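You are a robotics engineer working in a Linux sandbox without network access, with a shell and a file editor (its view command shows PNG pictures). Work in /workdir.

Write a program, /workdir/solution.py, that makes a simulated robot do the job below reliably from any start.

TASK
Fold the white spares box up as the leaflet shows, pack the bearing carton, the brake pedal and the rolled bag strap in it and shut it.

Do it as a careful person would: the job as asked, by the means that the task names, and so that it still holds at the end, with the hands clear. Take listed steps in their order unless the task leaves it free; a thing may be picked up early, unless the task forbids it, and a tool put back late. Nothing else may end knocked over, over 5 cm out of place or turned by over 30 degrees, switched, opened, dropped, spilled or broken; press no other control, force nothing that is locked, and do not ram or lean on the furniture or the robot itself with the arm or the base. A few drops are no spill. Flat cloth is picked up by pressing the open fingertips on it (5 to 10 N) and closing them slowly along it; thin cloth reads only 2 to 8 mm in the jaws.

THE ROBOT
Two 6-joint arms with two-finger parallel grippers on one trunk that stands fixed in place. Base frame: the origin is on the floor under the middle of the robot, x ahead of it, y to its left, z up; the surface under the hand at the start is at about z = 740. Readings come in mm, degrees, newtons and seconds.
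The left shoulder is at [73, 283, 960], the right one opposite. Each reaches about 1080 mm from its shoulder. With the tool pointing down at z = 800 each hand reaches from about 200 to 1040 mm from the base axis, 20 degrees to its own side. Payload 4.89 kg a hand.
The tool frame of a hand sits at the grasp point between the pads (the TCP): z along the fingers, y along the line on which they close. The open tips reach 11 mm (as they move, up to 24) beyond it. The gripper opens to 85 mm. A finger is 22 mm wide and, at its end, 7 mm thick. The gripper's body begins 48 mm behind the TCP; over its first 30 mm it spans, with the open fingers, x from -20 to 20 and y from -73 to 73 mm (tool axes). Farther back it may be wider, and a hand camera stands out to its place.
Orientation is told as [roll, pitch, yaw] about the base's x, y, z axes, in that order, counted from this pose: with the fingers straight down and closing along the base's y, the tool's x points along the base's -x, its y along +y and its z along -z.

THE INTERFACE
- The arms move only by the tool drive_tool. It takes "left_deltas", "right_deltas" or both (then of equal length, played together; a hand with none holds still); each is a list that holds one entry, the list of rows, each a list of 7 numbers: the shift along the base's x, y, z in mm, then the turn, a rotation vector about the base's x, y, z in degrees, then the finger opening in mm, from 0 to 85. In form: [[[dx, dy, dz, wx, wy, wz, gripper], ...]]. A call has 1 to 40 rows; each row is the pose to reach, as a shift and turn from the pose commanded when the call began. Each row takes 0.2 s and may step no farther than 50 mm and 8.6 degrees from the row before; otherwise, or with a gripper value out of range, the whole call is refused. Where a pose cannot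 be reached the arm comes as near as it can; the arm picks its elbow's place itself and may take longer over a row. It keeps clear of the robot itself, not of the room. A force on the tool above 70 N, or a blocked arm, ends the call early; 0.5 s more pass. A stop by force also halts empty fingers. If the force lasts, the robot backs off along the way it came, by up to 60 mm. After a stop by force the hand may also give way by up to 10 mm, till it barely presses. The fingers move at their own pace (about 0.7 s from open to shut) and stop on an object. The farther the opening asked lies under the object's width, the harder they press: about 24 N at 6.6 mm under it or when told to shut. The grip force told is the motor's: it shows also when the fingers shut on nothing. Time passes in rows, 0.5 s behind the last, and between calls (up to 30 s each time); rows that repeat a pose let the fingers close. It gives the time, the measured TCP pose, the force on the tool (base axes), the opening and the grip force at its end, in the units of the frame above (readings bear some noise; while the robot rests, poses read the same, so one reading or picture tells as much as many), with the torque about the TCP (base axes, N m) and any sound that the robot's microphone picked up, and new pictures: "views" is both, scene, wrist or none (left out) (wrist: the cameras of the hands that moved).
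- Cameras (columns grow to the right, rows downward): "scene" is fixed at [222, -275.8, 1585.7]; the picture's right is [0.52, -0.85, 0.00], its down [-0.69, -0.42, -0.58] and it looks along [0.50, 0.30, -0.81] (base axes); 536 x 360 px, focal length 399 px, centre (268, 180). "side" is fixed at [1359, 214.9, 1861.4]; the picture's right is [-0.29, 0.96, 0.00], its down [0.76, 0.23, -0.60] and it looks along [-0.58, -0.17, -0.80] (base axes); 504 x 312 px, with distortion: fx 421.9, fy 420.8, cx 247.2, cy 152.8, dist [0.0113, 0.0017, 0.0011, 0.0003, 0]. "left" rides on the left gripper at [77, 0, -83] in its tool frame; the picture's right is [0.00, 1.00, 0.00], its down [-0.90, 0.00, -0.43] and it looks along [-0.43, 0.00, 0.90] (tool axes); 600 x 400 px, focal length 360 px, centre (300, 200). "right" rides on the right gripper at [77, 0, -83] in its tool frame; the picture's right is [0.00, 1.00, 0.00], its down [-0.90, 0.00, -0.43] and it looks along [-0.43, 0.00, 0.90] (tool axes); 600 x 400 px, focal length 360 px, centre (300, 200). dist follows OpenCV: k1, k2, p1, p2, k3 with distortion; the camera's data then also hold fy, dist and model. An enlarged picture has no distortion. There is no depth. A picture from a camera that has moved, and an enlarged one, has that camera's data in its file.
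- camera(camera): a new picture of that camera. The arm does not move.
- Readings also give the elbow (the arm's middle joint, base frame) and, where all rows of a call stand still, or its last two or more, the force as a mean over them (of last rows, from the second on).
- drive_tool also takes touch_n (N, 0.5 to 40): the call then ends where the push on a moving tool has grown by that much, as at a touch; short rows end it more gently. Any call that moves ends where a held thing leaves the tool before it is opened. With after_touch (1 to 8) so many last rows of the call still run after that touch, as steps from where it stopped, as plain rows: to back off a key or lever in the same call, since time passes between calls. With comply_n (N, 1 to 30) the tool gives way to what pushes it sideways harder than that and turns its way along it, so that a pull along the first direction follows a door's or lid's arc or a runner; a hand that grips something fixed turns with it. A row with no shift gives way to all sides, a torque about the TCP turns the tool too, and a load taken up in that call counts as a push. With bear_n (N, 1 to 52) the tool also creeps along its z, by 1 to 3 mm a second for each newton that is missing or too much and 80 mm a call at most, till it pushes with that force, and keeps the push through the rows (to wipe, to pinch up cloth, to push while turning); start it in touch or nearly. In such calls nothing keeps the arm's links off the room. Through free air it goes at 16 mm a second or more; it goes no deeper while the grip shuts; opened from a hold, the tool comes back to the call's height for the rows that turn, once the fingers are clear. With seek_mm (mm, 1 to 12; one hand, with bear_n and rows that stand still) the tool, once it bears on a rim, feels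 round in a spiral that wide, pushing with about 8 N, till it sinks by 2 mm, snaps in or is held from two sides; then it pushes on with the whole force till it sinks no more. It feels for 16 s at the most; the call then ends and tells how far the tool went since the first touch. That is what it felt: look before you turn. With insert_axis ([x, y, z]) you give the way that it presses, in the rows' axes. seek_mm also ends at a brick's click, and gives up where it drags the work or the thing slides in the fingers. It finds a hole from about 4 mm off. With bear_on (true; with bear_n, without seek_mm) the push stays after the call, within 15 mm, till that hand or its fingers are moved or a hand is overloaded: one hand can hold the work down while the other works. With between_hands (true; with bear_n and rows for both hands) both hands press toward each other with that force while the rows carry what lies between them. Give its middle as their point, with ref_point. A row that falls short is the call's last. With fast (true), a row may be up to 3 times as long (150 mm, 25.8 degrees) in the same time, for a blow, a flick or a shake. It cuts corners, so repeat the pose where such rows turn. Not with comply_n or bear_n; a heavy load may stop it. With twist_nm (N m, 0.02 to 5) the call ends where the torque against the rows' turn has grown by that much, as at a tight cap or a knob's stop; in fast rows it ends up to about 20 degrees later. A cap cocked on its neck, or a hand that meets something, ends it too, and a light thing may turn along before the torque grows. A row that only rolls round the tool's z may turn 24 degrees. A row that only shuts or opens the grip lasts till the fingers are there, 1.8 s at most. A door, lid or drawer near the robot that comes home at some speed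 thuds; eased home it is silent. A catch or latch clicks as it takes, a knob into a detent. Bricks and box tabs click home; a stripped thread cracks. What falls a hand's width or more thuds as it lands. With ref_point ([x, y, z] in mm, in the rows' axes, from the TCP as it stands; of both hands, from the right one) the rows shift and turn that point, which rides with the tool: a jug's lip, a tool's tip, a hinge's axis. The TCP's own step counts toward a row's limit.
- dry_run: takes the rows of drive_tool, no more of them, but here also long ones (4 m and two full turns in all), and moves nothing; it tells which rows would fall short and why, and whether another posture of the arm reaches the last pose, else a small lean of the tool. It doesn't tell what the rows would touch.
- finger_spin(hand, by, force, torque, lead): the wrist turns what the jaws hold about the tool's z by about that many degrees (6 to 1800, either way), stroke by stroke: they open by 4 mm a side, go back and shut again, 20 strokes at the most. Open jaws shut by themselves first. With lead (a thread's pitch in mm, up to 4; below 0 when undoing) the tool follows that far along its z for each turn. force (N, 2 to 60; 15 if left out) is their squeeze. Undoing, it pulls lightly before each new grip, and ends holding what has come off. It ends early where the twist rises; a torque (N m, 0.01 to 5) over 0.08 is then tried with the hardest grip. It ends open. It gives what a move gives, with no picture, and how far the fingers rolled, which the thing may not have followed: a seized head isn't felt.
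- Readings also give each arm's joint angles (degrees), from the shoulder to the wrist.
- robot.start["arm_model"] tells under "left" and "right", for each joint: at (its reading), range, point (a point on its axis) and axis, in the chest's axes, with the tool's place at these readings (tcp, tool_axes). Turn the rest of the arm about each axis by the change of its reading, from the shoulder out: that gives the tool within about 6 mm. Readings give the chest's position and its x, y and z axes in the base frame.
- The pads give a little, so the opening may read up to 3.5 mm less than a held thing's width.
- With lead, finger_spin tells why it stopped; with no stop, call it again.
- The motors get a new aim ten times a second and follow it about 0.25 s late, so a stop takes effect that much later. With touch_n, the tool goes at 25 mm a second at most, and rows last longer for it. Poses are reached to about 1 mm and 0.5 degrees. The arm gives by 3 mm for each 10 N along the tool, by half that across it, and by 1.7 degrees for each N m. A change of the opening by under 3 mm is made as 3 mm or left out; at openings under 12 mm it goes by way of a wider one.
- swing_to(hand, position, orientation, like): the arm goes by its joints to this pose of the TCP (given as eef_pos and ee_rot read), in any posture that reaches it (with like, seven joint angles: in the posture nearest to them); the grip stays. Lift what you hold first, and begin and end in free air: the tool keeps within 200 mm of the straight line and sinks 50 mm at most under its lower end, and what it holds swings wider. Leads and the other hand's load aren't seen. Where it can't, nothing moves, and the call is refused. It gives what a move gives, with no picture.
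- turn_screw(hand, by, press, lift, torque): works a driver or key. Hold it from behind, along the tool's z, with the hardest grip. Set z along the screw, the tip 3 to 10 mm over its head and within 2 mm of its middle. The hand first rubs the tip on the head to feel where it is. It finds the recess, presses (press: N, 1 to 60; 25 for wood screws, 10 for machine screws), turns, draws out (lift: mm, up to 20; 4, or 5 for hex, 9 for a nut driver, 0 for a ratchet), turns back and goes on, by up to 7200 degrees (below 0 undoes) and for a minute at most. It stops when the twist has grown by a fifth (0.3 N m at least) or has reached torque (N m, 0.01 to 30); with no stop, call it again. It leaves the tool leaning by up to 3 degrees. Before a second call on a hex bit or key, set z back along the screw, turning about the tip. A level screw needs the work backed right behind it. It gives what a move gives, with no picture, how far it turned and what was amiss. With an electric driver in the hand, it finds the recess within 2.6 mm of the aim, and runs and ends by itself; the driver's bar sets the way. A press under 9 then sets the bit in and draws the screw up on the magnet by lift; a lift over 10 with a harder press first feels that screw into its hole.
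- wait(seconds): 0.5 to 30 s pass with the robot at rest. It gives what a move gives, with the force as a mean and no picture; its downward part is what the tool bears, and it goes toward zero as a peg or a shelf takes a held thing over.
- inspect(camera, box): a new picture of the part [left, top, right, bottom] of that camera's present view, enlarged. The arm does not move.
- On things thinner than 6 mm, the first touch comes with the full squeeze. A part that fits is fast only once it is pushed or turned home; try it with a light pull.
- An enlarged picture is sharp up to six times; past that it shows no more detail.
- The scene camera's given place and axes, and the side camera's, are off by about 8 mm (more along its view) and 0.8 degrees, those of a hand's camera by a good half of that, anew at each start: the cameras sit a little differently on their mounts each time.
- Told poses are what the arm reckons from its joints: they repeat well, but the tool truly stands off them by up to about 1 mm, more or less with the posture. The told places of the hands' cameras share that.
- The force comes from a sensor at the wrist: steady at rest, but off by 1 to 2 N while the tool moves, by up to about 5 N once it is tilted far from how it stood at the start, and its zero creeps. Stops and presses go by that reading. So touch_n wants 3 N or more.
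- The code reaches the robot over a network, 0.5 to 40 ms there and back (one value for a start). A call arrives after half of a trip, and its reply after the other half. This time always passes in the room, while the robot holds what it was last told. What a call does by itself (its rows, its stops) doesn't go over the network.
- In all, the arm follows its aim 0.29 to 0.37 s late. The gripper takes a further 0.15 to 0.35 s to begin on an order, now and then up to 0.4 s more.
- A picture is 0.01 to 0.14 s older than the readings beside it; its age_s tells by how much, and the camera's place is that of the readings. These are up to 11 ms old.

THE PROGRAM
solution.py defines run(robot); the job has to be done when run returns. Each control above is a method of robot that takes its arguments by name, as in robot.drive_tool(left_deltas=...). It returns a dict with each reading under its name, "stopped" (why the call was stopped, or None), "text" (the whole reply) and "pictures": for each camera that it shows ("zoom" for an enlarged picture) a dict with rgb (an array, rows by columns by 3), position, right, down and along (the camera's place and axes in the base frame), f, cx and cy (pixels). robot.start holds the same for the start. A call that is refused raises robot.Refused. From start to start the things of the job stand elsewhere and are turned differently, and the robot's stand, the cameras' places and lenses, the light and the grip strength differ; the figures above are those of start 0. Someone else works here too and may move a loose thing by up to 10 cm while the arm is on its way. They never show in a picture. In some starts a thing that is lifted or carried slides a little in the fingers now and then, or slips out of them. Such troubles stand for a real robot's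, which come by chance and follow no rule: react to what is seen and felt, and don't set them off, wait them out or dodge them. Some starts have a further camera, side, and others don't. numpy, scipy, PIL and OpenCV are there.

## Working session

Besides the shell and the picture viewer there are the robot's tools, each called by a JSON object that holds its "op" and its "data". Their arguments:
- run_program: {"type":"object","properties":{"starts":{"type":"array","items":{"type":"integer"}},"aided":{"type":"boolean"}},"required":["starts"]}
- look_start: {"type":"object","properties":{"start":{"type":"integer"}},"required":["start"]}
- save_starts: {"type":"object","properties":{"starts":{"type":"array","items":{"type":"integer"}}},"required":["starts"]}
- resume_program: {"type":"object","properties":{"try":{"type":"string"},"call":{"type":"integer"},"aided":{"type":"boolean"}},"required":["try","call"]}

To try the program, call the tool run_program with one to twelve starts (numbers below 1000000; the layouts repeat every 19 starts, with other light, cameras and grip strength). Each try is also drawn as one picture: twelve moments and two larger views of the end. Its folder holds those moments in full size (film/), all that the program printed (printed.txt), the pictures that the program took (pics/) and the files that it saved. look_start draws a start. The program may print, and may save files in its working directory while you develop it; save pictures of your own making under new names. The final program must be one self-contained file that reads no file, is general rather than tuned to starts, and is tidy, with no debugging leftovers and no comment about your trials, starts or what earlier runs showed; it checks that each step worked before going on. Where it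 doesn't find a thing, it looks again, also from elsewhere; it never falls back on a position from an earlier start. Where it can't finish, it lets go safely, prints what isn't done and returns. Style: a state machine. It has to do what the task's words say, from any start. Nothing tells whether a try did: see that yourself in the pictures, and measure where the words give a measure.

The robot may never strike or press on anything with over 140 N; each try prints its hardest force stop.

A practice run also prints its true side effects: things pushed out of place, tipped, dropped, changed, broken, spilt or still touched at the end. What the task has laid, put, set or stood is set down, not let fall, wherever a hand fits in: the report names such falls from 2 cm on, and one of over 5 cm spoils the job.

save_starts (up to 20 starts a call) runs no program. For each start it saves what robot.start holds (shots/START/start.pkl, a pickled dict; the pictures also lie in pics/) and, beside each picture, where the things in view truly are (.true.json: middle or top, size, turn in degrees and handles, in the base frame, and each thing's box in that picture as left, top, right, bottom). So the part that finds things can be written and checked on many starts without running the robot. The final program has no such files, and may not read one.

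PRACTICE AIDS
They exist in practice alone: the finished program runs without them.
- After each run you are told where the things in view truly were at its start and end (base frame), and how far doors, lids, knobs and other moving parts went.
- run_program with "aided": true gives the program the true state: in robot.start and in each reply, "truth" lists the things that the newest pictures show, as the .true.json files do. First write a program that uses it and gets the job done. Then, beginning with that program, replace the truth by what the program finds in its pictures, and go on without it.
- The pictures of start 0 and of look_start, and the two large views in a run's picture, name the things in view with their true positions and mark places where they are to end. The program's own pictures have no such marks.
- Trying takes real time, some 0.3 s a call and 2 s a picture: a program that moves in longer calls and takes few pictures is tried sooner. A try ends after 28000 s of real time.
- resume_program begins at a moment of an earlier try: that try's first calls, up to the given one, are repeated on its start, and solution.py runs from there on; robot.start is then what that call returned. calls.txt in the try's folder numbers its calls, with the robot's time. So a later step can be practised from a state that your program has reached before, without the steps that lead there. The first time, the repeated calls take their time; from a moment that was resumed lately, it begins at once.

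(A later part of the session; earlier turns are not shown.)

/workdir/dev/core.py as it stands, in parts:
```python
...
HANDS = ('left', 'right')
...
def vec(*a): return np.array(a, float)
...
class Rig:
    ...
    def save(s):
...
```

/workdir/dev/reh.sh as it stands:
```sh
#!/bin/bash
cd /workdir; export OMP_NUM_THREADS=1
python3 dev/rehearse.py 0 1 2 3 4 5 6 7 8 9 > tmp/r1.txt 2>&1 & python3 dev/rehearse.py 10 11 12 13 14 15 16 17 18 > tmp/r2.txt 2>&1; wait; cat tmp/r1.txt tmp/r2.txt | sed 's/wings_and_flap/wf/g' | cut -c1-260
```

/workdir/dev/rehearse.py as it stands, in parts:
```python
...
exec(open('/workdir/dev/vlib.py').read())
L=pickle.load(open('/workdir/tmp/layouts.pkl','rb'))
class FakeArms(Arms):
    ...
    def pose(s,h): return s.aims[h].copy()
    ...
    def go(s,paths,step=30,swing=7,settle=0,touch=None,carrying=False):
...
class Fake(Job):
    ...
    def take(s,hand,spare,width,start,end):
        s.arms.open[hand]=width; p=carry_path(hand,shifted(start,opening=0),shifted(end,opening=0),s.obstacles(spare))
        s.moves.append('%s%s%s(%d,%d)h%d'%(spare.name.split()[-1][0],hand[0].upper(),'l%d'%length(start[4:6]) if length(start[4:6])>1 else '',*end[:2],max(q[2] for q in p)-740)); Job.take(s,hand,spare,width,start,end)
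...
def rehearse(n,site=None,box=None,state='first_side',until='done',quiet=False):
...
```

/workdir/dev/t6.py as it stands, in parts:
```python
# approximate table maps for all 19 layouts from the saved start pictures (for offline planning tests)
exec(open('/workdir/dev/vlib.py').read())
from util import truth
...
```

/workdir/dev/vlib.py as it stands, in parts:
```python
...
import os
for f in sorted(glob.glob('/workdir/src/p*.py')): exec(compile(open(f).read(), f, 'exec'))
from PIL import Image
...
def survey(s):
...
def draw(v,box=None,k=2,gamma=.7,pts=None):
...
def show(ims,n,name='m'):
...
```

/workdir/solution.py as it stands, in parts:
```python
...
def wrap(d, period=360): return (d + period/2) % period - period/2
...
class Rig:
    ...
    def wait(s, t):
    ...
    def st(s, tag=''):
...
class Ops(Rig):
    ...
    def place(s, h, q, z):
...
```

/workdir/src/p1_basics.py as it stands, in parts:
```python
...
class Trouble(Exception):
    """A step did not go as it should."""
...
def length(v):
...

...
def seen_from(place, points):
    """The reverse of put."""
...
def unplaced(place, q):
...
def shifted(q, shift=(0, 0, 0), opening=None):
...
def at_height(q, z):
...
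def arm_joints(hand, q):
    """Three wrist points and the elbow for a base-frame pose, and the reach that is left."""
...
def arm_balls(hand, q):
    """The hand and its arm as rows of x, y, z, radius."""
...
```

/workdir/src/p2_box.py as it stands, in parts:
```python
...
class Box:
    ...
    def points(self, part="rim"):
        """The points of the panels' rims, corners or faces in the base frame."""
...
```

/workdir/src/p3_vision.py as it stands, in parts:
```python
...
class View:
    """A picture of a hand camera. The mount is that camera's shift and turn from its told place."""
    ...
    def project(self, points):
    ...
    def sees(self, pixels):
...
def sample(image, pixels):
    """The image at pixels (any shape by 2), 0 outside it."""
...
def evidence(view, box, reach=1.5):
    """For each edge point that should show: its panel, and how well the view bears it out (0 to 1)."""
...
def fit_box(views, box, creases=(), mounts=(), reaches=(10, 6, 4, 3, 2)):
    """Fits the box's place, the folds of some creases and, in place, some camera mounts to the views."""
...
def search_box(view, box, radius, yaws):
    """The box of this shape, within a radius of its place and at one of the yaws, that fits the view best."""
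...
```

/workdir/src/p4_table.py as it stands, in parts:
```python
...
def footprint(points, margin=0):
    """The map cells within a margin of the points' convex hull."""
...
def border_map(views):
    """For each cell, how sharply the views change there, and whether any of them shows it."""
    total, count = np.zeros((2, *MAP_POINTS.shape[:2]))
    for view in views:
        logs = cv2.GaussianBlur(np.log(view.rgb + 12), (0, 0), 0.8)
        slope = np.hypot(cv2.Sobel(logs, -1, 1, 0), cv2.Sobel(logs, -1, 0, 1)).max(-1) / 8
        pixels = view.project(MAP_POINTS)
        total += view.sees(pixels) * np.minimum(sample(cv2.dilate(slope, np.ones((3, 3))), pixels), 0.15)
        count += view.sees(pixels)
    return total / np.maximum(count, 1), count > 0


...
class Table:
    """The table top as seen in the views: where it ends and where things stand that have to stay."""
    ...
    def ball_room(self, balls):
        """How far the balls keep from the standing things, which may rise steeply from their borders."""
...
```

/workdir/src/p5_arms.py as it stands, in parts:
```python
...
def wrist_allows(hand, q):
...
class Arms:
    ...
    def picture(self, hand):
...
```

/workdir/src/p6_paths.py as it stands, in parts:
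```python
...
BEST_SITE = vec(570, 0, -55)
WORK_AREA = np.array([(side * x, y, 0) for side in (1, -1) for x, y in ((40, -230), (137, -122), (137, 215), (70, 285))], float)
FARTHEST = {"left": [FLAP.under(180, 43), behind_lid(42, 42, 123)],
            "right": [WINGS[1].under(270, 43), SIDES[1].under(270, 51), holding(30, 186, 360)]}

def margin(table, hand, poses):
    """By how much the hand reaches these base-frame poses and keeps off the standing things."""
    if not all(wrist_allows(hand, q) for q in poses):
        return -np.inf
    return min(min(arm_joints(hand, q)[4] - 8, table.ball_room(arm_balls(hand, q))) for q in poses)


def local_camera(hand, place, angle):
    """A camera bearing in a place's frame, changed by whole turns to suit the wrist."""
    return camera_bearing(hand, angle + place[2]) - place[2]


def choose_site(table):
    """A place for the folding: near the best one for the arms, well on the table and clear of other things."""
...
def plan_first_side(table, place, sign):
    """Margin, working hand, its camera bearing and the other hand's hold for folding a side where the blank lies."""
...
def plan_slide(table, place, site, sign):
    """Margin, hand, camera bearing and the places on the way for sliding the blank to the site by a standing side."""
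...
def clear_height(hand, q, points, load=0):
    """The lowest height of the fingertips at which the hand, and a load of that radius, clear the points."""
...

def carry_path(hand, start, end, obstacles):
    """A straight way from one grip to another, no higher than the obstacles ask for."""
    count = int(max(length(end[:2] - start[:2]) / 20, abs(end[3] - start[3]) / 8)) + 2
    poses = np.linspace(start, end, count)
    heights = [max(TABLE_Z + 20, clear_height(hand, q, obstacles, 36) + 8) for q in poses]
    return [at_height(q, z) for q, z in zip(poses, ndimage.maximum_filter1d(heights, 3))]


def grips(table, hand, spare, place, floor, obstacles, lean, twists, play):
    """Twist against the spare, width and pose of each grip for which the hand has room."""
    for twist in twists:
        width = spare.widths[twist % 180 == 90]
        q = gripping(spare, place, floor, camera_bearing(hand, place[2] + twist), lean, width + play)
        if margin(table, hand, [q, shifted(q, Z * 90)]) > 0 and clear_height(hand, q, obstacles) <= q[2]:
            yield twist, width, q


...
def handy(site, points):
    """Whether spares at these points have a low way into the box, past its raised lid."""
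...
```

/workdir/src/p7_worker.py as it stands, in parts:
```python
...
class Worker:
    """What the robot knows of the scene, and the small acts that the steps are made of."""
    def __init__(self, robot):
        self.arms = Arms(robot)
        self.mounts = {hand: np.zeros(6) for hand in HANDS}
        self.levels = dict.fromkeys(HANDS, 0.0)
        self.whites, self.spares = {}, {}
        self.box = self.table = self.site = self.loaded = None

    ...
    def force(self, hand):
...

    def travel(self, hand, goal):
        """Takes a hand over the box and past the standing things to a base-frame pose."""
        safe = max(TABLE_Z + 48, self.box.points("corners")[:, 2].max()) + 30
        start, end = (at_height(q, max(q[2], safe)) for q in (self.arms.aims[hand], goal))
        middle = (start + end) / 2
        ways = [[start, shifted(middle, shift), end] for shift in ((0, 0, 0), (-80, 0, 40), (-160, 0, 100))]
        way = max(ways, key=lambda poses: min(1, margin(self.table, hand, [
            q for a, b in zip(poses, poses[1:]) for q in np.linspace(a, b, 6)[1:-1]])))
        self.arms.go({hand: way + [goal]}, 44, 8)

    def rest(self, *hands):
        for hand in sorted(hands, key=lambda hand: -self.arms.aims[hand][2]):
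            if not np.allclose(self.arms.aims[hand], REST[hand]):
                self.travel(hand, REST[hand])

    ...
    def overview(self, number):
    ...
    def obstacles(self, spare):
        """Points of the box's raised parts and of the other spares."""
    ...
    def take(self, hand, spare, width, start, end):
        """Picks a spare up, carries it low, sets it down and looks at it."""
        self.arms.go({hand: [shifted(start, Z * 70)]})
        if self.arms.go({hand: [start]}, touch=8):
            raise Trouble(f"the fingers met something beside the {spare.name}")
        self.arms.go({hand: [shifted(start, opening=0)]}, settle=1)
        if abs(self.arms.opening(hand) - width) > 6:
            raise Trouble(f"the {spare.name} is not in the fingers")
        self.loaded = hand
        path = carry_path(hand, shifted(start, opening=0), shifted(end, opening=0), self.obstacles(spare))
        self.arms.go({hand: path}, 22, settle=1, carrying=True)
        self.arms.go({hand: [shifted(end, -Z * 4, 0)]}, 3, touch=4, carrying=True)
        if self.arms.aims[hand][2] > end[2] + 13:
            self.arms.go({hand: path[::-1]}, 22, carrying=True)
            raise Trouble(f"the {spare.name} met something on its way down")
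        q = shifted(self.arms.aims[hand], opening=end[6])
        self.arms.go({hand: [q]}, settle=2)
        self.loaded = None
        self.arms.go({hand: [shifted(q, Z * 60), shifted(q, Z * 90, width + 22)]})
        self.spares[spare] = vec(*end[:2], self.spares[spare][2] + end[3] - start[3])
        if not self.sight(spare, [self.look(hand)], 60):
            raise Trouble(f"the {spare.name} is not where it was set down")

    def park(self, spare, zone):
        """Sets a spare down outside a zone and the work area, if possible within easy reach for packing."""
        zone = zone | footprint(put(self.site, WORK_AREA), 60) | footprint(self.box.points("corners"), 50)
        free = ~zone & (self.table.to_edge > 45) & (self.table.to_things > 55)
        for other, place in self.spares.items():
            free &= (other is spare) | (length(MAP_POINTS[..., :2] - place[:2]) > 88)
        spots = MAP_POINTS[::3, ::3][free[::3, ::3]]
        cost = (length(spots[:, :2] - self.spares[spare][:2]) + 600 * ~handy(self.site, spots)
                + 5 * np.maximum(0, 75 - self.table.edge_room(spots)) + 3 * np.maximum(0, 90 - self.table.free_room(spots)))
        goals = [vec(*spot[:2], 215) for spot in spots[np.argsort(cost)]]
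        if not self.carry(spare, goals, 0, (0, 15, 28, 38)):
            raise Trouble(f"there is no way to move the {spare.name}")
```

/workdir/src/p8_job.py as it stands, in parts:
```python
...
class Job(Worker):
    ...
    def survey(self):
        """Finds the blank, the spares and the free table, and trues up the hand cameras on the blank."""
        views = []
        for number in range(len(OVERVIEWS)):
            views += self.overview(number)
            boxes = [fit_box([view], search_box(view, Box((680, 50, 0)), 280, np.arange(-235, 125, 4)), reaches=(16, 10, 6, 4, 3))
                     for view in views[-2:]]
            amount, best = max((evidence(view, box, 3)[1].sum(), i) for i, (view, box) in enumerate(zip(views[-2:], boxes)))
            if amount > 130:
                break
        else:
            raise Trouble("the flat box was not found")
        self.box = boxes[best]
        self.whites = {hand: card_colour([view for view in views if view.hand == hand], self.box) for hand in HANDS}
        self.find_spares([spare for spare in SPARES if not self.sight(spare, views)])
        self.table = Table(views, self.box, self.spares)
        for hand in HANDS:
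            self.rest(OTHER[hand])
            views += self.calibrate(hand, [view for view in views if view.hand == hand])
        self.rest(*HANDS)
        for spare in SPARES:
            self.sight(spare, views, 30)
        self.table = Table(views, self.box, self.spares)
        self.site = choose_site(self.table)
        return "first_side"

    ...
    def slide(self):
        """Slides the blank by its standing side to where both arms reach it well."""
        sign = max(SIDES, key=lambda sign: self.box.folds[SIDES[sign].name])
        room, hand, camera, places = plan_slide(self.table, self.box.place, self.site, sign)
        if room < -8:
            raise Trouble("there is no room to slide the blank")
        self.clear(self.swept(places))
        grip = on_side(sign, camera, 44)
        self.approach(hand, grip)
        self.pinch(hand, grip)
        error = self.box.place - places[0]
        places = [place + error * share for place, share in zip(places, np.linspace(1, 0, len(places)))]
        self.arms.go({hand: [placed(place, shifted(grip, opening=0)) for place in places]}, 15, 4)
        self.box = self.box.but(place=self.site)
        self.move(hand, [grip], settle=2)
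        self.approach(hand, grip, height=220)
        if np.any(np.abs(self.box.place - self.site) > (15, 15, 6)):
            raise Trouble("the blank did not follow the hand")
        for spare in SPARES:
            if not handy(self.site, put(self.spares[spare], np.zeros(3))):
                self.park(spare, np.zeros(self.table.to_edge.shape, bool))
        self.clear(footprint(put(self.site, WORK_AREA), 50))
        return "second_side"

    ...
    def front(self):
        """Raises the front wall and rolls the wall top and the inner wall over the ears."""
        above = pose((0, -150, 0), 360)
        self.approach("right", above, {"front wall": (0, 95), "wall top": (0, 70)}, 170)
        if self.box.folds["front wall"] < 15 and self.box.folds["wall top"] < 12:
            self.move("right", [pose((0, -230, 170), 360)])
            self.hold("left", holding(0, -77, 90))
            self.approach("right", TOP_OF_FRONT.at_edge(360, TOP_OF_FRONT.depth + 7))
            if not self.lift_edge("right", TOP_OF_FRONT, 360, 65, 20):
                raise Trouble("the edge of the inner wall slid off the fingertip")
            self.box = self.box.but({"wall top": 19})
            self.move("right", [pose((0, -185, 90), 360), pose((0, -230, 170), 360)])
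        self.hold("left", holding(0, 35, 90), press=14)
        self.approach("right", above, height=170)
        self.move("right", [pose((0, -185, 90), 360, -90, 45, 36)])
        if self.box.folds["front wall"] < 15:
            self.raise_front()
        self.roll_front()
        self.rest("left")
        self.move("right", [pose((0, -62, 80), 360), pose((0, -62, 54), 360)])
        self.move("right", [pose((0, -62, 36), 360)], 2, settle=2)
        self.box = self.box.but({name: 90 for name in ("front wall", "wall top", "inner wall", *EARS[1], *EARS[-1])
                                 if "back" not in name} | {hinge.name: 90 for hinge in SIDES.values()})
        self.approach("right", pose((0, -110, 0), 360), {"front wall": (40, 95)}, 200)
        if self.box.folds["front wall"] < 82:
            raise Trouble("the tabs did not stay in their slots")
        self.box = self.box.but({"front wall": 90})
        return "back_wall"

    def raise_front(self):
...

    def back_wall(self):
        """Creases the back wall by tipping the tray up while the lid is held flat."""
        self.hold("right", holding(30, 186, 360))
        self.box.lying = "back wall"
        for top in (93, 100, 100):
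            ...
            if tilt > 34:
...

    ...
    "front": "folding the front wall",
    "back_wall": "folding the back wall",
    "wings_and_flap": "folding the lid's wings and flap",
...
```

```bash
cd /workdir && python3 - <<'E'
def sub(p,a,b,n=1):
    s=open(p).read(); assert a in s,(p,a); open(p,'w').write(s.replace(a,b,n))
def between(p,a,b,new):
    s=open(p).read(); i=s.index(a); j=s.index(b,i); open(p,'w').write(s[:i]+new+s[j:])
P6,P7,P8='src/p6_paths.py','src/p7_worker.py','src/p8_job.py'
between(P6,'WORK_AREA =','FARTHEST =','''WORK_AREA = np.array([(side * x, y, 0) for side in (1, -1) for x, y in ((40, -230), (137, -122), (137, 215), (70, 285))])
LID_AREA = np.array([(side * x, y, 0) for side in (1, -1) for x, y in ((95, -70), (137, 130), (137, 215), (70, 285))])
RESTING = {hand: arm_balls(hand, REST[hand]) for hand in HANDS}
''')
between(P6,'def margin(','def local_camera','''def margin(table, hand, poses):
    """By how much the hand reaches these base-frame poses and keeps off the standing things and the resting arm."""
    if not all(wrist_allows(hand, q) for q in poses):
        return -np.inf
    balls = np.vstack([arm_balls(hand, q) for q in poses])
    return min(*(arm_joints(hand, q)[4] - 8 for q in poses), table.ball_room(balls), gap(balls, RESTING[OTHER[hand]]) - 8)


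''')
between(P6,'def carry_path','def grips(','''def low_way(hand, start, end, obstacles, load, spacing, detour=(0, 0, 0)):
    """Poses from start to end, bowed by a detour and no higher than the obstacles ask for."""
    share = np.linspace(0, 1, int(max(length(end[:2] - start[:2]) / 20, abs(end[3] - start[3]) / 8)) + 2)[:, None]
    poses = start + share * (end - start) + 4 * share * (1 - share) * vec(*detour, 0, 0, 0, 0)
    heights = [max(TABLE_Z + 12, clear_height(hand, q, obstacles, load)) + spacing for q in poses]
    return [at_height(q, max(q[2], z)) for q, z in zip(poses, ndimage.maximum_filter1d(heights, 3))]


''')
between(P7,'    def travel(','    def rest(','''    def travel(self, hand, goal):
        """Takes a hand over the box and past the standing things to a base-frame pose."""
        start, end = (at_height(q, max(q[2], TABLE_Z + 78)) for q in (self.arms.aims[hand], goal))
        ways = [low_way(hand, start, end, self.box.points("face"), 70, 30, detour)
                for detour in ((0, 0, 0), (-80, 0, 40), (-160, 0, 100))]
        way = max(ways, key=lambda poses: min(1, margin(self.table, hand, poses[1:-1] or poses)))
        self.arms.go({hand: way[:1] + way[1:-1:2] + [way[-1], goal]}, 44, 8.3)

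''')
sub(P7,'path = carry_path(hand, shifted(start, opening=0), shifted(end, opening=0), self.obstacles(spare))','path = low_way(hand, shifted(start, opening=0), shifted(end, opening=0), self.obstacles(spare), 36, 8)')
sub(P7,'''    def park(self, spare, zone):
        """Sets a spare down outside a zone and the work area, if possible within easy reach for packing."""
        zone = zone | footprint(put(self.site, WORK_AREA), 60)''','''    def park(self, spare, zone=False):
        """Sets a spare down outside a zone and the work area, if possible within easy reach for packing."""
        zone = zone | footprint(put(self.site, self.work_area), 60)''')
sub(P7,'''        self.box = self.table =''','''        self.work_area = WORK_AREA
        self.box = self.table =''')
sub(P8,'''        for spare in SPARES:
            if not handy(self.site, put(self.spares[spare], np.zeros(3))):
                self.park(spare, np.zeros(self.table.to_edge.shape, bool))
''','')
sub(P8,'self.park(spare, np.zeros(self.table.to_edge.shape, bool))','self.park(spare)')
sub(P8,'''        return "back_wall"
''','''        return "gather"
''')
sub(P8,'''    def back_wall(self):''','''    def gather(self):
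        """Brings the spares that lie behind the lid or far off beside the tray, while the lid is still flat."""
        self.work_area = LID_AREA
        for spare in SPARES + SPARES:
            if not handy(self.site, put(self.spares[spare], np.zeros(3))):
                self.park(spare)
        self.rest("left")
        return "back_wall"

    def back_wall(self):''')
sub(P8,'''    "back_wall": ''','''    "gather": "folding the back wall",
    "back_wall": ''')
sub('dev/rehearse.py',"p=carry_path(hand,shifted(start,opening=0),shifted(end,opening=0),s.obstacles(spare))","p=low_way(hand,shifted(start,opening=0),shifted(end,opening=0),s.obstacles(spare),36,8)")
E
cat > dev/ed.py <<'E'
def sub(p,a,b,n=1):
    s=open(p).read(); assert a in s,(p,a); open(p,'w').write(s.replace(a,b,n))
def between(p,a,b,new):
    s=open(p).read(); i=s.index(a); j=s.index(b,i); open(p,'w').write(s[:i]+new+s[j:])
import glob
P1,P2,P3,P4,P5,P6,P7,P8=sorted(glob.glob('/workdir/src/p*.py'))[:8]
E
dev/reh.sh
```

```text
0 [550.   0.] t764 cpu6 R47@pack:279 G14@shut:309 T22@pack:279 pR(688,-268)h31 cL(592,-244)h20 sL(736,-124)h20 pR(553,1)h60 cL(582,-39)h59 sL(524,43)h58 
1 [580. -10.] t784 cpu6 R30@wf:244 G14@shut:309 T28@pack:279 pL(664,-208)h20 cR(760,-208)h27 sL(892,260)h20 sL(892,260)h20 pL(583,-8)h60 cR(612,-49)h59 sL(554,33)h169 
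2 [560. -80.] t783 cpu6 R9@gather:218 G14@shut:309 T-1@first_side:61 pL(844,272)h20 cR(676,-328)h20 pLl15(736,-195)h20 sLl27(820,-257)h20 pR(736,-196)h20 pR(563,-78)h59 cR(592,-119)h60 sR(534,-36)h59 
3 [550.  10.] t745 cpu6 R63@wf:244 G14@shut:309 T25@wf:244 sL(592,-232)h20 pL(412,-232)h20 pL(553,11)h60 cR(582,-29)h59 sL(524,53)h60 
4 [570.   0.] t785 cpu6 R8@pack:279 G14@shut:309 T25@wf:247 pL(616,-220)h20 cL(916,164)h20 cL(748,-124)h20 sLl14(712,-208)h31 pL(573,1)h59 cL(602,-39)h60 sL(544,43)h57 
5 [530. 130.] t749 cpu7 R19@wf:247 G14@shut:309 T-16@wf:247 pL(592,-124)h20 sL(628,-28)h30 pL(533,131)h60 cL(562,90)h59 sL(504,173)h60 
6 [570.   0.] t766 cpu6 R15@gather:218 G14@shut:309 T1@pack:279 pR(796,-220)h29 cR(712,-256)h20 sLl14(748,-123)h20 pR(573,1)h59 cR(602,-39)h59 sL(544,43)h60 
7 [580. -30.] t798 cpu6 R13@pack:279 G14@shut:309 T55@gather:218 pR(784,-352)h20 cL(880,164)h20 cL(760,-148)h20 sLl28(844,-209)h20 pR(583,-28)h59 cL(612,-69)h59 sR(554,13)h59 
8 [550.  20.] t782 cpu6 R60@wf:247 G14@shut:309 T25@wf:247 pL(688,-148)h29 cL(604,-196)h20 sL(904,296)h20 sL(904,296)h20 pL(553,21)h59 cL(582,-19)h60 sL(524,63)h169 
9 [570.   0.] t780 cpu6 R41@wf:244 G14@shut:309 T22@pack:279 cL(724,296)h20 sL(892,164)h20 cL(724,-124)h20 sL(640,-160)h29 pR(573,1)h60 cL(602,-39)h59 sL(544,43)h59 
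10 [580. -20.] t408 cpu4 R31@gather:218 G32@first_side:81 T23@gather:218 pR(700,-316)h29 cL(844,212)h20 cL(748,-136)h20 gather: there is no way to move the rolled bag strap
11 [570.   0.] t778 cpu6 R41@wf:244 G14@shut:309 T16@pack:279 pL(712,-148)h20 cR(700,-244)h20 sL(496,176)h20 pL(573,1)h60 cR(602,-39)h60 sL(544,43)h58 
12 [540.  70.] t765 cpu6 R44@first_side:61 G14@shut:309 T12@first_side:61 pL(460,-172)h20 cL(592,-148)h20 sL(760,-76)h20 pL(543,71)h60 cL(572,30)h60 sL(514,113)h59 
13 [580. -50.] t797 cpu6 R21@wf:244 G14@shut:309 T10@gather:218 pRl14(940,-147)h31 cLl15(928,31)h20 pRl15(844,-231)h20 cLl14(760,-172)h20 sRl38(761,-267)h27 pR(583,-48)h60 cR(612,-89)h60 sR(554,-6)h59 
14 [580.  10.] t801 cpu7 R9@gather:218 G14@shut:309 T18@pack:279 pR(712,-256)h31 cLl28(976,43)h20 sLl14(928,128)h20 cRl27(796,-135)h20 sLl15(700,-135)h20 pR(583,11)h58 cR(612,-29)h58 sL(554,53)h60 
15 [580. -20.] t798 cpu6 R10@gather:218 G14@shut:309 T3@first_side:61 pRl15(928,20)h20 cR(916,-172)h20 sRl15(940,-75)h20 pRl15(808,-171)h20 cR(784,-268)h20 sRl15(712,-159)h27 pR(583,-18)h60 cR(612,-59)h60 sL(554,23)h59 
16 [540.  20.] t802 cpu7 R24@pack:279 G14@shut:309 T24@first_side:61 pL(640,-256)h20 cL(676,320)h20 sL(844,212)h20 cL(700,-100)h20 sL(616,-136)h29 pL(543,21)h59 cL(572,-19)h59 sL(514,63)h59 
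17 [570.   0.] t789 cpu7 R11@pack:279 G14@shut:309 T28@gather:218 pL(676,308)h20 cL(664,-196)h20 sRl15(916,-15)h20 pL(496,176)h20 sRl15(772,-135)h20 pL(573,1)h60 cL(602,-39)h60 sL(544,43)h58 
18 [580. -20.] t750 cpu6 R27@wf:244 G14@shut:309 T44@gather:218 pR(784,-184)h20 sLl37(638,-184)h20 pR(583,-18)h60 cR(612,-59)h59 sL(554,23)h60 
```

```bash
cd /workdir && python3 - <<'E'
exec(open('dev/ed.py').read())
between(P6,'LID_AREA =','RESTING =','''LID_AREA = np.array([(side * x, y, 0) for side in (1, -1) for x, y in ((130, 170), (130, 205), (40, 280))])
''')
sub(P7,'footprint(self.box.points("corners"), 50)','footprint(self.box.points("corners"), 44)')
sub(P7,'> 88)','> 80)')
E
dev/reh.sh | cut -c1-220 | awk '{$6="";print}'
```

```text
0 [550. 0.] t764 cpu7  G14@shut:309 T25@wf:247 pR(676,-268)h31 cL(592,-244)h20 sL(700,-100)h20 pR(553,1)h59 cL(582,-39)h59 sL(524,43)h60
1 [580. -10.] t778 cpu7  G14@shut:309 T44@pack:279 pL(664,-208)h20 cR(748,-196)h27 sL(724,-112)h20 pL(583,-8)h60 cR(612,-49)h58 sL(554,33)h60
2 [560. -80.] t781 cpu6  G14@shut:309 T-1@first_side:61 pL(844,272)h20 cR(676,-328)h20 pL(712,-184)h20 sLl27(808,-245)h20 pL(563,-78)h59 cR(592,-119)h60 sR(534,-36)h59
3 [550. 10.] t744 cpu6  G14@shut:309 T25@wf:244 sL(592,-232)h20 pL(424,-232)h20 pL(553,11)h60 cR(582,-29)h59 sL(524,53)h60
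4 [570. 0.] t774 cpu7  G14@shut:309 T7@pack:279 pL(616,-220)h20 cR(652,-292)h28 sLl14(748,-123)h20 pL(573,1)h59 cR(602,-39)h59 sL(544,43)h60
5 [530. 130.] t748 cpu7  G14@shut:309 T-16@wf:247 pL(592,-124)h20 sL(652,20)h29 pL(533,131)h60 cL(562,90)h59 sL(504,173)h58
6 [570. 0.] t760 cpu6  G14@shut:309 T1@pack:279 pR(772,-232)h31 cR(700,-268)h20 sLl15(796,-148)h20 pR(573,1)h59 cR(602,-39)h60 sR(544,43)h57
7 [580. -30.] t798 cpu6  G14@shut:309 T55@gather:218 pR(784,-352)h20 cL(880,164)h20 cL(736,-136)h20 sLl28(832,-197)h20 pR(583,-28)h59 cL(612,-69)h60 sR(554,13)h59
8 [550. 20.] t772 cpu6  G14@shut:309 T22@gather:218 pL(676,-148)h29 cL(640,-220)h20 sL(748,-112)h20 pL(553,21)h60 cL(582,-19)h58 sL(524,63)h59
9 [570. 0.] t763 cpu6  G14@shut:309 T22@pack:279 cL(592,-244)h20 sL(892,164)h20 sL(736,-112)h20 pR(573,1)h60 cL(602,-39)h60 sL(544,43)h60
10 [580. -20.] t407 cpu4  G32@first_side:81 T23@gather:218 pR(700,-316)h29 cL(844,212)h20 cL(736,-124)h20 gather: there is no way to move the rolled bag strap
11 [570. 0.] t778 cpu6  G14@shut:309 T24@first_side:61 pL(712,-148)h20 cR(700,-232)h27 sL(520,164)h20 pL(573,1)h60 cR(602,-39)h59 sL(544,43)h58
12 [540. 70.] t765 cpu6  G14@shut:309 T12@first_side:61 pL(460,-172)h20 cL(592,-148)h20 sL(760,-76)h20 pL(543,71)h60 cL(572,30)h60 sL(514,113)h59
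13 [580. -50.] t783 cpu6  G14@shut:309 T9@gather:218 pRl14(940,-147)h31 cRl15(952,-63)h20 pRl15(844,-231)h20 cRl15(772,-183)h20 sRl38(773,-267)h31 pR(583,-48)h60 cR(612,-89)h60 sR(554,-6)h60
14 [580. 10.] t800 cpu7  G14@shut:309 T18@pack:279 pR(712,-256)h31 cLl28(976,43)h20 sLl14(928,128)h20 cRl27(796,-135)h20 sLl15(724,-87)h20 pR(583,11)h58 cR(612,-29)h58 sL(554,53)h60
15 [580. -20.] t796 cpu6  G14@shut:309 T13@gather:218 pR(916,-160)h20 cRl15(928,8)h20 sRl15(940,-75)h20 pR(856,-208)h20 cRl15(772,-147)h20 sRl15(784,-243)h28 pR(583,-18)h59 cR(612,-59)h60 sR(554,23)h59
16 [540. 20.] t783 cpu7  G14@shut:309 T24@first_side:61 pL(640,-256)h20 cL(568,-220)h20 sL(844,212)h20 sL(700,-88)h20 pL(543,21)h59 cL(572,-19)h60 sL(514,63)h58
17 [570. 0.] t790 cpu6  G14@shut:309 T23@pack:279 pL(676,308)h20 cL(688,-208)h20 sRl15(916,-15)h20 pL(520,164)h20 sRl15(772,-135)h20 pL(573,1)h60 cL(602,-39)h59 sL(544,43)h58
18 [580. -20.] t746 cpu6  G14@shut:309 T56@pack:279 pR(784,-184)h20 sLl37(725,-123)h20 pR(583,-18)h60 cR(612,-59)h59 sL(554,23)h60
```

```bash
cd /workdir && cat > dev/overlay.py <<'E'


# ================================================================ DEV OVERLAY
import pickle as _pk, glob as _gl, time as _tm, os as _os
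np.set_printoptions(precision=1, suppress=True, linewidth=220)
_D = dict(calls=0, truth={}, looks=[], states=[], state='', robot=None, n=0)
def _short(k): return ''.join(w[0] for w in k.split()) if ' ' in k else k[:2]
def _folds(f): return ' '.join('%s%.0f' % (_short(k), v) for k, v in sorted(f.items()) if abs(v) > 2)
def _t(): return '[%d %.0f]' % (_D['calls'], _D.get('t', 0))
class _Robot:
    def __init__(s, r): s.r, s.start, s.Refused = r, r.start, r.Refused
    def __getattr__(s, k):
        def call(**a):
            _D['calls'] += 1
            r = getattr(s.r, k)(**a)
            _D['t'] = r.get('t', _D.get('t', 0))
            if r.get('truth'): _D['truth'] = {t['name'].replace('white spares box ', '').replace('lid ', ''): t for t in r['truth']}
            if r.get('stopped') and not (a.get('touch_n') and 'left the tool' not in r['stopped']): print(_t(), 'STOP', r['stopped'][:110])
            for ln in r['text'].split('\n'):
                if 'sound' in ln.lower() or 'short' in ln.lower(): print(_t(), '>>', ln[:160])
            if k == 'drive_tool':
                _D.setdefault('trace', []).append((_D['calls'], _D['state'], {x: r[x] for x in r if x not in ('pictures', 'truth')}))
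            return r
        return call
def _truth(box):
    T = _D['truth']
    if 'white spares box' not in T: return ''
    b = T['white spares box']
    d = seen_from(box.place, vec(*b['centre']))
    return '| true d%s yaw%+.1f %s' % (d[:2], wrap(b['yaw'] - box.place[2]), _folds({k: t['now'] for k, t in T.items() if 'now' in t and k in PANELS}))
_look = Worker.look
def look(s, hand):
    pic = s.arms.picture(hand); balls = s.arms.balls()
    _D['looks'].append(dict(call=_D['calls'], state=_D['state'], hand=hand, pic={k: v for k, v in pic.items() if k != 'rgb'}, png=cv2.imencode('.png', pic['rgb'])[1], balls=balls,
                            mount=s.mounts[hand].copy(), box=s.box and (s.box.place.copy(), dict(s.box.folds), s.box.lying), truth=_D['truth'], whites=dict(s.whites)))
    return View(pic, hand, s.mounts[hand], balls)
Worker.look = look
_support = support
def support(view, box):
    _D['support'] = v = _support(view, box); _D['fitted'] = box
    return v
_locate = Worker.locate
def locate(s, hand, creases=(), **k):
    before = s.box.place.copy()
    try: return _locate(s, hand, creases, **k)
    finally:
        b = _D['fitted']; _D['looks'][-1]['creases'] = dict(creases)
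        print(_t(), 'loc#%d' % (len(_D['looks']) - 1), hand[0], 's%.2f' % _D['support'], b.place - before, _folds({c: b.folds[c] for c in creases}), _truth(b) if _VERBOSE or _D['support'] < FOUND else '')
Worker.locate = locate
def _after(name, text):
    f = getattr(Job, name)
    def g(s, *a, **k):
        try: r = f(s, *a, **k)
        except Trouble: r = 'TROUBLE'; raise
        finally: print(_t(), name, text(s, r, *a, **k))
        return r
    setattr(Job, name, g)
_after('hold', lambda s, r, h, q, **k: f'{h[0]} F{s.force(h)} at{unplaced(s.box.place, s.arms.pose(h))[:3] - q[:3]}')
_after('lift_edge', lambda s, r, h, hinge, *a: f'{h[0]} {hinge.name} {r} level {s.levels[h]:.1f}')
_after('take', lambda s, r, h, sp, w, a, b: f'{h[0]} {sp.name} {a[:6].round()} -> {b[:4].round()} now {s.spares[sp]} {r or ""}')
_after('roll_front', lambda s, r: r or '')
def _state(name):
    f = getattr(Job, name)
    def g(s):
        _D['state'] = name; c = _tm.process_time()
        if name == _STOP_AT: raise SystemExit
        r = f(s)
        if name == 'survey':
            print('box', s.box.place, _truth(s.box), 'site', s.site, 'mounts', *s.mounts.values(), 'spares', *s.spares.values())
            _pk.dump((s.table.__dict__, s.box.place, {sp.name: p for sp, p in s.spares.items()}), open('layout.pkl', 'wb'))
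        if name != 'recover':
            s.arms.wait(0.5); d = dict(s.__dict__); arms = d.pop('arms')
            d['spares'] = {sp.name: p for sp, p in s.spares.items()}; d['table'] = s.table.__dict__; d['box'] = (s.box.place, s.box.folds, s.box.lying)
            _D['states'].append(_pk.dumps((arms.reading['t'], arms.reading['left_eef_pos'], arms.reading['right_eef_pos'], arms.aims, r, _D['calls'], d)))
        print(_t(), '=====', name, '->', r, 'cpu%.0f' % (_tm.process_time() - c))
        return r
    setattr(Job, name, g)
for _n in [*STILL_TO_DO, 'recover']: _state(_n)
_init = Job.__init__
def init(s, robot):
    _init(s, robot); st = robot.start
    if st['t'] > 0:
        for f in sorted(_gl.glob('/workdir/runs/*/states.pkl'), reverse=True):
            for blob in _pk.load(open(f, 'rb')):
                t, pl, pr, aims, nxt, calls, d = _pk.loads(blob)
                if abs(t - st['t']) < 3 and np.allclose(np.r_[pl, pr], np.r_[st['left_eef_pos'], st['right_eef_pos']], atol=.6) and (not _FROM or _FROM in f):
                    s.__dict__.update(d); s.arms.aims = aims; s.box = Box(*d['box']); s.table = Table.__new__(Table); s.table.__dict__ = d['table']
                    s.spares = {sp: d['spares'][sp.name] for sp in SPARES}; _D['calls'] = calls
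                    print('resumed', f, nxt); Job.survey = lambda s: nxt
                    return
        raise SystemExit('no saved state')
Job.__init__ = init
_run = run
def run(robot):
    try: _run(_Robot(robot))
    except SystemExit as e: print('exit', e)
    finally:
        _pk.dump(_D['looks'], open('looks.pkl', 'wb')); _pk.dump(_D['states'], open('states.pkl', 'wb')); _pk.dump(_D.get('trace', []), open('trace.pkl', 'wb'))
E
cat > dev/build.sh <<'E'
#!/bin/bash
# build.sh clean | build.sh [verbose(0/1)] [stop_at] [attempts] [resume-from dir]
cd /workdir; cat src/p*.py > solution.py
if [ "$1" != clean ]; then
  printf '\n_VERBOSE=%s; _STOP_AT="%s"; MOST_ATTEMPTS=%s; _FROM="%s"\n' "${1:-1}" "$2" "${3:-MOST_ATTEMPTS}" "$4" >> solution.py; cat dev/overlay.py >> solution.py
fi
python3 -c "
import ast;ast.parse(open('solution.py').read());exec(open('solution.py').read())"; wc -l solution.py
E
chmod +x dev/build.sh; dev/build.sh 1 "" 2
```

```text
1713 solution.py
```

{"op": "run_program", "data": {"starts": [1], "aided": true}}

```text
start 1: the program ran to its end; ended at 196 s after 110 calls; force stops 0; side effects: none; picture: runs/028_start1/film.png
truly, at the start (base frame, mm): white spares box middle [728.0, 69.0, 741.0], turned -124.0 degrees; bearing carton middle [509.0, -62.0, 749.0], turned -163.0 degrees; white spares box inside top [730.0, 68.0, 743.0], turned -124.0 degrees; brake pedal middle [621.0, -195.0, 748.0], turned 21.0 degrees; rolled bag strap middle [897.0, 262.0, 749.0], turned 11.0 degrees; white spares box left front ear middle [715.0, 215.0, 741.0], turned to -0.0 degrees (shut 90.0, open 0.0); white spares box right back ear middle [739.0, -75.0, 741.0], turned to 0.0 degrees (shut 90.0, open 0.0); white spares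 box right side middle [665.0, -26.0, 741.0], turned to 0.0 degrees (shut 90.0, open 0.0); white spares box right front ear middle [589.0, 25.0, 741.0], turned to -0.0 degrees (shut 90.0, open 0.0); white spares box inner wall middle [611.0, 147.0, 741.0], turned to 0.0 degrees (shut 90.0, open 0.0); white spares box right lid wing middle [817.0, -115.0, 741.0], turned to 0.0 degrees (shut 90.0, open 0.0); white spares box wall top middle [633.0, 133.0, 741.0], turned to -0.0 degrees (shut 90.0, open 0.0); white spares box left side middle [792.0, 164.0, 741.0], turned to 0.0 degrees (shut 90.0, open 0.0); white spares box front wall middle [654.0, 119.0, 741.0], turned to -0.0 degrees (shut 90.0, open 0.0); white spares box back wall middle [803.0, 20.0, 741.0], turned to -0.0 degrees (shut 90.0, open 0.0); white spares box lid middle [873.0, -27.0, 741.0], turned to -0.0 degrees (shut 90.0, open 0.0)
truly, at the end (base frame, mm): white spares box middle [613.0, 43.0, 741.0], turned -122.0 degrees; bearing carton middle [699.0, -233.0, 749.0], turned 125.0 degrees; white spares box inside top [615.0, 42.0, 743.0], turned -122.0 degrees; brake pedal middle [783.0, -232.0, 748.0], turned 34.0 degrees; rolled bag strap middle [897.0, 262.0, 749.0], turned 11.0 degrees; white spares box left front ear middle [597.0, 188.0, 742.0], turned to -0.0 degrees (shut 90.0, open 0.0); white spares box inner wall middle [495.0, 118.0, 742.0], turned to 0.0 degrees (shut 90.0, open 0.0); white spares box wall top middle [516.0, 104.0, 742.0], turned to 0.0 degrees (shut 90.0, open 0.0); white spares box front wall middle [538.0, 90.0, 742.0], turned to 0.1 degrees (shut 90.0, open 0.0); white spares box left side middle [674.0, 139.0, 742.0], turned to 0.2 degrees (shut 90.0, open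 0.0); white spares box right back ear middle [628.0, -101.0, 742.0], turned to 0.2 degrees (shut 90.0, open 0.0); white spares box right side middle [552.0, -54.0, 742.0], turned to 0.2 degrees (shut 90.0, open 0.0); white spares box right lid wing middle [707.0, -139.0, 742.0], turned to 0.0 degrees (shut 90.0, open 0.0); white spares box right front ear middle [475.0, -5.0, 742.0], turned to -0.0 degrees (shut 90.0, open 0.0)
truly, parts that move: white spares box left front ear turns from 90 (shut) to 0 (open) degrees: -0 at the start, -0 to -0 on the way, -0 at the end; white spares box right back ear turns from 90 (shut) to 0 (open) degrees: 0 at the start, 0 to 0.2 on the way, 0.2 at the end; white spares box right side turns from 90 (shut) to 0 (open) degrees: 0 at the start, 0 to 0.2 on the way, 0.2 at the end; white spares box right front ear turns from 90 (shut) to 0 (open) degrees: -0 at the start, -0 to -0 on the way, -0 at the end; white spares box inner wall turns from 90 (shut) to 0 (open) degrees: 0 at the start, 0 to 0 on the way, 0 at the end; white spares box right lid wing turns from 90 (shut) to 0 (open) degrees: 0 at the start, 0 to 0 on the way, 0 at the end; white spares box wall top turns from 90 (shut) to 0 (open) degrees: -0 at the start, -0 to -0 on the way, 0 at the end; white spares box left side turns from 90 (shut) to 0 (open) degrees: 0 at the start, 0 to 0.2 on the way, 0.2 at the end
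box [ 729.9   69.3 -123.6] | true d[ 1.3 -1.4] yaw-0.4  site [580. -20. -55.] mounts [-4.8  3.4 11.   0.3  0.1  0.4] [-6.9  4.3  1.2  0.1 -0.3 -0.3] spares [ 622.9 -195.3   21. ] [510.  -61.6 -73. ] [897.  262.8   0. ]
[33 57] ===== survey -> first_side cpu9
[34 58] ===== first_side -> drag cpu1
[46 80] take l bearing carton [509. -61. 743. 197.   0.   0.] -> [ 700. -220.  743.  125.] now [ 700.  -220.4 -144. ] 
[51 90] loc#12 l s1.00 [-1.5  0.8  0. ]  | true d[1.2 0.3] yaw-0.4 
[55 97] hold l F[0.  1.6 6.8] at[ 0.   0.  -0.4]
[65 117] ===== drag -> first_side cpu1
[66 119] ===== first_side -> drag cpu1
[78 141] take r brake pedal [ 623. -196.  743.  201.    0.    0.] -> [ 784. -232.  743.  215.] now [ 784.3 -232.1   34. ] 
[91 160] take r bearing carton [ 701. -220.  743.  216.    0.    0.] -> [ 700. -232.  743.  215.] now [ 701.1 -232.8 -144. ] 
[96 169] loc#19 l s1.00 [-1.3  0.6 -0.1]  | true d[ 0.2 -0.3] yaw-0.5 
[100 176] hold l F[-1.1 -0.7  7.9] at[-0.2  0.2 -0.3]
[110 196] ===== drag -> first_side cpu2
Not done: folding the sides and all that follows.
```

```bash
cd /workdir && cat > dev/maps.py <<'E'
# draw real table maps from runs (latest per layout) and refresh tmp/layouts.pkl
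exec(open('/workdir/dev/vlib.py').read())
L=pickle.load(open('/workdir/tmp/layouts.pkl','rb')); R={}
for f in sorted(glob.glob('/workdir/runs/*/layout.pkl')): R[int(f.split('start')[1].split('/')[0])%19]=f
for n,f in R.items(): L[n]=pickle.load(open(f,'rb'))
pickle.dump(L,open('/workdir/tmp/layouts.pkl','wb'))
def views(d,state=None):
    return [mkview(l) for l in pickle.load(open(d+'/looks.pkl','rb')) if state in (None,l['state'])]
ims=[]
for n in [int(a) for a in sys.argv[1:]] or sorted(R):
    t=Table.__new__(Table); t.__dict__=L[n][0]
    im=np.zeros(MAP_POINTS.shape,np.uint8)
    for v in views(os.path.dirname(R[n]),'survey')[::-1]:
        px=v.project(MAP_POINTS); k=v.sees(px); im[k]=(np.clip(sample(v.rgb,px)[k]/255,0,1)**.6*255)
    im[abs(t.to_edge)<5]=(0,255,0); im[abs(t.to_things)<5]=(255,0,0); im[t.to_things<0]//=2
    h=cv2.convexHull(np.int32((Box(choose_site(t)).points('corners')[:,:2]-MAP_CORNER)/CELL)); cv2.polylines(im,[h],True,(0,255,255),1)
    im=np.ascontiguousarray(im.transpose(1,0,2)[::-1,::-1][40:,20:300]); cv2.putText(im,str(n),(5,20),0,.6,(255,255,0)); ims.append(im)
if len(ims)<5: ims=[cv2.resize(i,None,fx=2,fy=2) for i in ims]
show(ims,min(5,len(ims)))
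E
cat >> dev/vlib.py <<'E'
def mkview(l): return View({**l['pic'],'rgb':cv2.imdecode(l['png'],1)},l['hand'],l['mount'].copy(),l['balls'])
def looks(d): return pickle.load(open(glob.glob(f'/workdir/runs/{d}*/looks.pkl')[0],'rb'))
E
python3 dev/maps.py; python3 - <<'E'
exec(open('/workdir/dev/vlib.py').read())
L=pickle.load(open('/workdir/tmp/layouts.pkl','rb'))
t=Table.__new__(Table); t.__dict__=L[1][0]; site=choose_site(t)
for pl in (L[1][1],vec(613,43,-122)):
  for s in (1,-1): print(s,plan_first_side(t,pl,s),plan_slide(t,pl,site,s)[:3])
E
```

```text
1 (25.0, 'right', np.float64(450.0), array([-40.  ,   0.  ,   6.71, 150.  , -24.25,  14.  ,   0.  ])) (np.float64(-9.903483390808105), 'left', np.float64(270.0))
-1 (25.0, 'left', np.float64(270.0), array([ 40.  ,   0.  ,   6.71, 360.  ,  28.  ,  -0.  ,   0.  ])) (np.float64(-9.903483390808105), 'left', np.float64(270.0))
1 (25.0, 'right', np.float64(450.0), array([-40.  ,   0.  ,   6.71, 150.  , -24.25,  14.  ,   0.  ])) (np.float64(-9.920265625), 'left', np.float64(270.0))
-1 (25.0, 'left', np.float64(270.0), array([ 40.  ,   0.  ,   6.71, 360.  ,  28.  ,  -0.  ,   0.  ])) (np.float64(-9.920265625), 'left', np.float64(270.0))
```

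View /workdir/tmp/m.png

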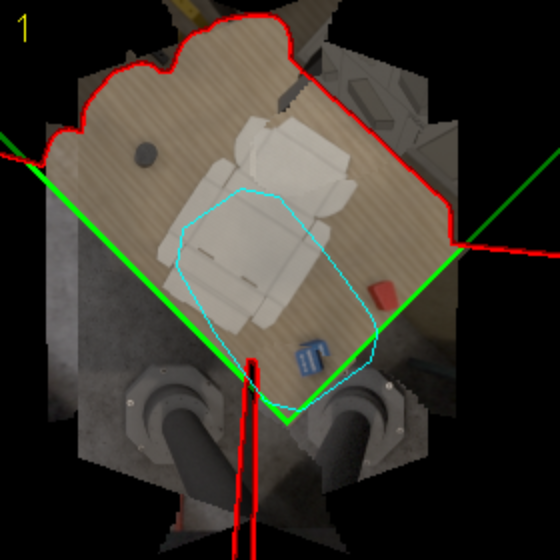

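```bash
cd /workdir && python3 - <<'E'
exec(open('/workdir/dev/vlib.py').read())
K=looks('028'); V=[mkview(l) for l in K if l['state']=='survey']
M={l['hand']:l['mount'] for l in K}
for v in V: v.mount=M[v.hand]
sh,seen=border_map(V)
im=np.dstack([np.clip(sh/.15,0,1)*255,(sh>.085)*255,~seen*120]).astype(np.uint8)
im=np.ascontiguousarray(im.transpose(1,0,2)[::-1,::-1][40:,20:300])
a=cv2.resize(im,(800,800),interpolation=0)
b=np.vstack([draw(V[0],k=1),draw(V[1],k=1)])
Image.fromarray(np.hstack([a,b])).save('tmp/m.png')
E
```

```text
(no output)
```

View /workdir/tmp/m.png

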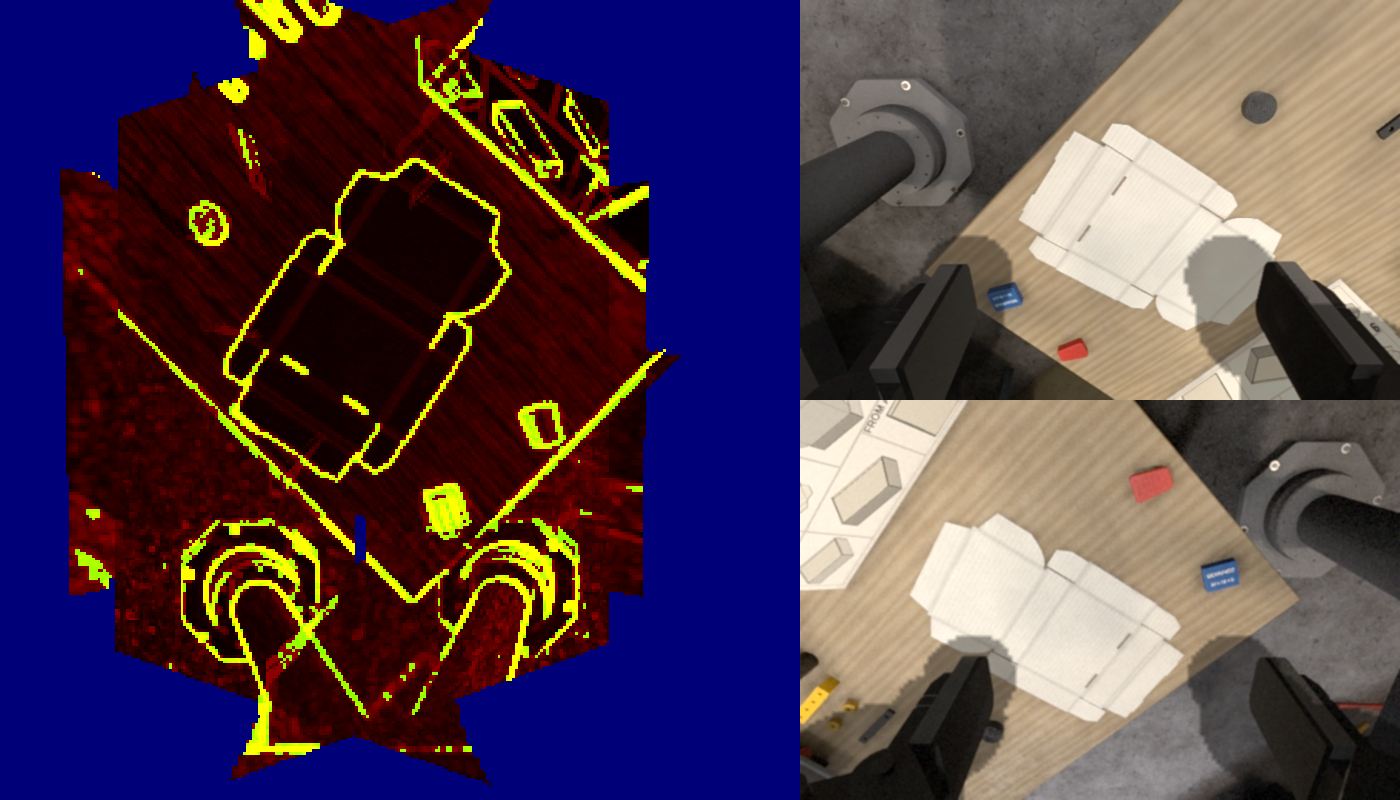

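```bash
cd /workdir && python3 - <<'E'
exec(open('dev/ed.py').read())
sub(P4,'return total / np.maximum(count, 1), count > 0','return total / np.maximum(count, 1), ndimage.binary_fill_holes(count > 0)')
between(P8,'        views = []\n        for number in range(len(OVERVIEWS)):','        self.whites =','''        views = [view for number in range(len(OVERVIEWS)) for view in self.overview(number)]
        for view in views:
            self.box = search_box(view, Box((680, 50, 0)), 280, np.arange(-235, 125, 4))
            self.box = fit_box([view], self.box, reaches=(16, 10, 6, 4, 3))
            if evidence(view, self.box, 3)[1].sum() > 200:
                break
        else:
            raise Trouble("the flat box was not found")
''')
E
python3 - <<'E'
exec(open('/workdir/dev/vlib.py').read())
for s in (4,11,13,9,0,17,2,15):
    V,M,T=survey(s); o=[]
    for v in V[:2]+V[6:8]:
        b=fit_box([v],search_box(v,Box((680,50,0)),280,np.arange(-235,125,4)),reaches=(16,10,6,4,3))
        o.append('%s %.0f/%d'%(b.place.round(),evidence(v,b,3)[1].sum(),len(evidence(v,b,3)[1])))
    print(s,*o)
E
```

```text
4 [719.  66.   5.] 464/517 [720.  71.   5.] 409/498 [713.  70.   5.] 328/336 [717.  70.   5.] 363/390
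11 [ 649.  129. -110.] 412/492 [ 660.  124. -111.] 276/404 [ 654.  120. -111.] 393/415 [ 658.  120. -111.] 357/403
13 [ 692.    2. -169.] 505/509 [ 695.   -2. -168.] 547/582 [ 693.    6. -168.] 348/359 [ 693.   -1. -168.] 360/390
9 [ 667.   21. -120.] 373/391 [ 668.   14. -120.] 500/509 [ 664.   26. -120.] 390/391 [ 662.   19. -120.] 490/492
0 [600.  28.  24.] 475/480 [604.  34.  24.] 401/416 [603.  24.  24.] 356/359 [607.  27.  24.] 503/509
17 [ 571.   63. -112.] 436/442 [ 568.   58. -112.] 464/468 [ 572.   69. -112.] 339/347 [ 567.   66. -112.] 403/407
2 [811. -84.  10.] 335/341 [808. -87.  10.] 484/496 [799. -84.  10.] 358/374 [805. -87.  10.] 342/354
15 [ 673.  -14. -174.] 513/521 [ 677.  -14. -174.] 535/568 [ 671.  -22. -175.] 260/360 [ 676.  -15. -174.] 250/405
```

```bash
cd /workdir && sed -i 's/\[1\].sum() > 200:/[1].sum() > 280:/' src/p8_job.py && dev/build.sh 1 "" 2
```

```text
1710 solution.py
```

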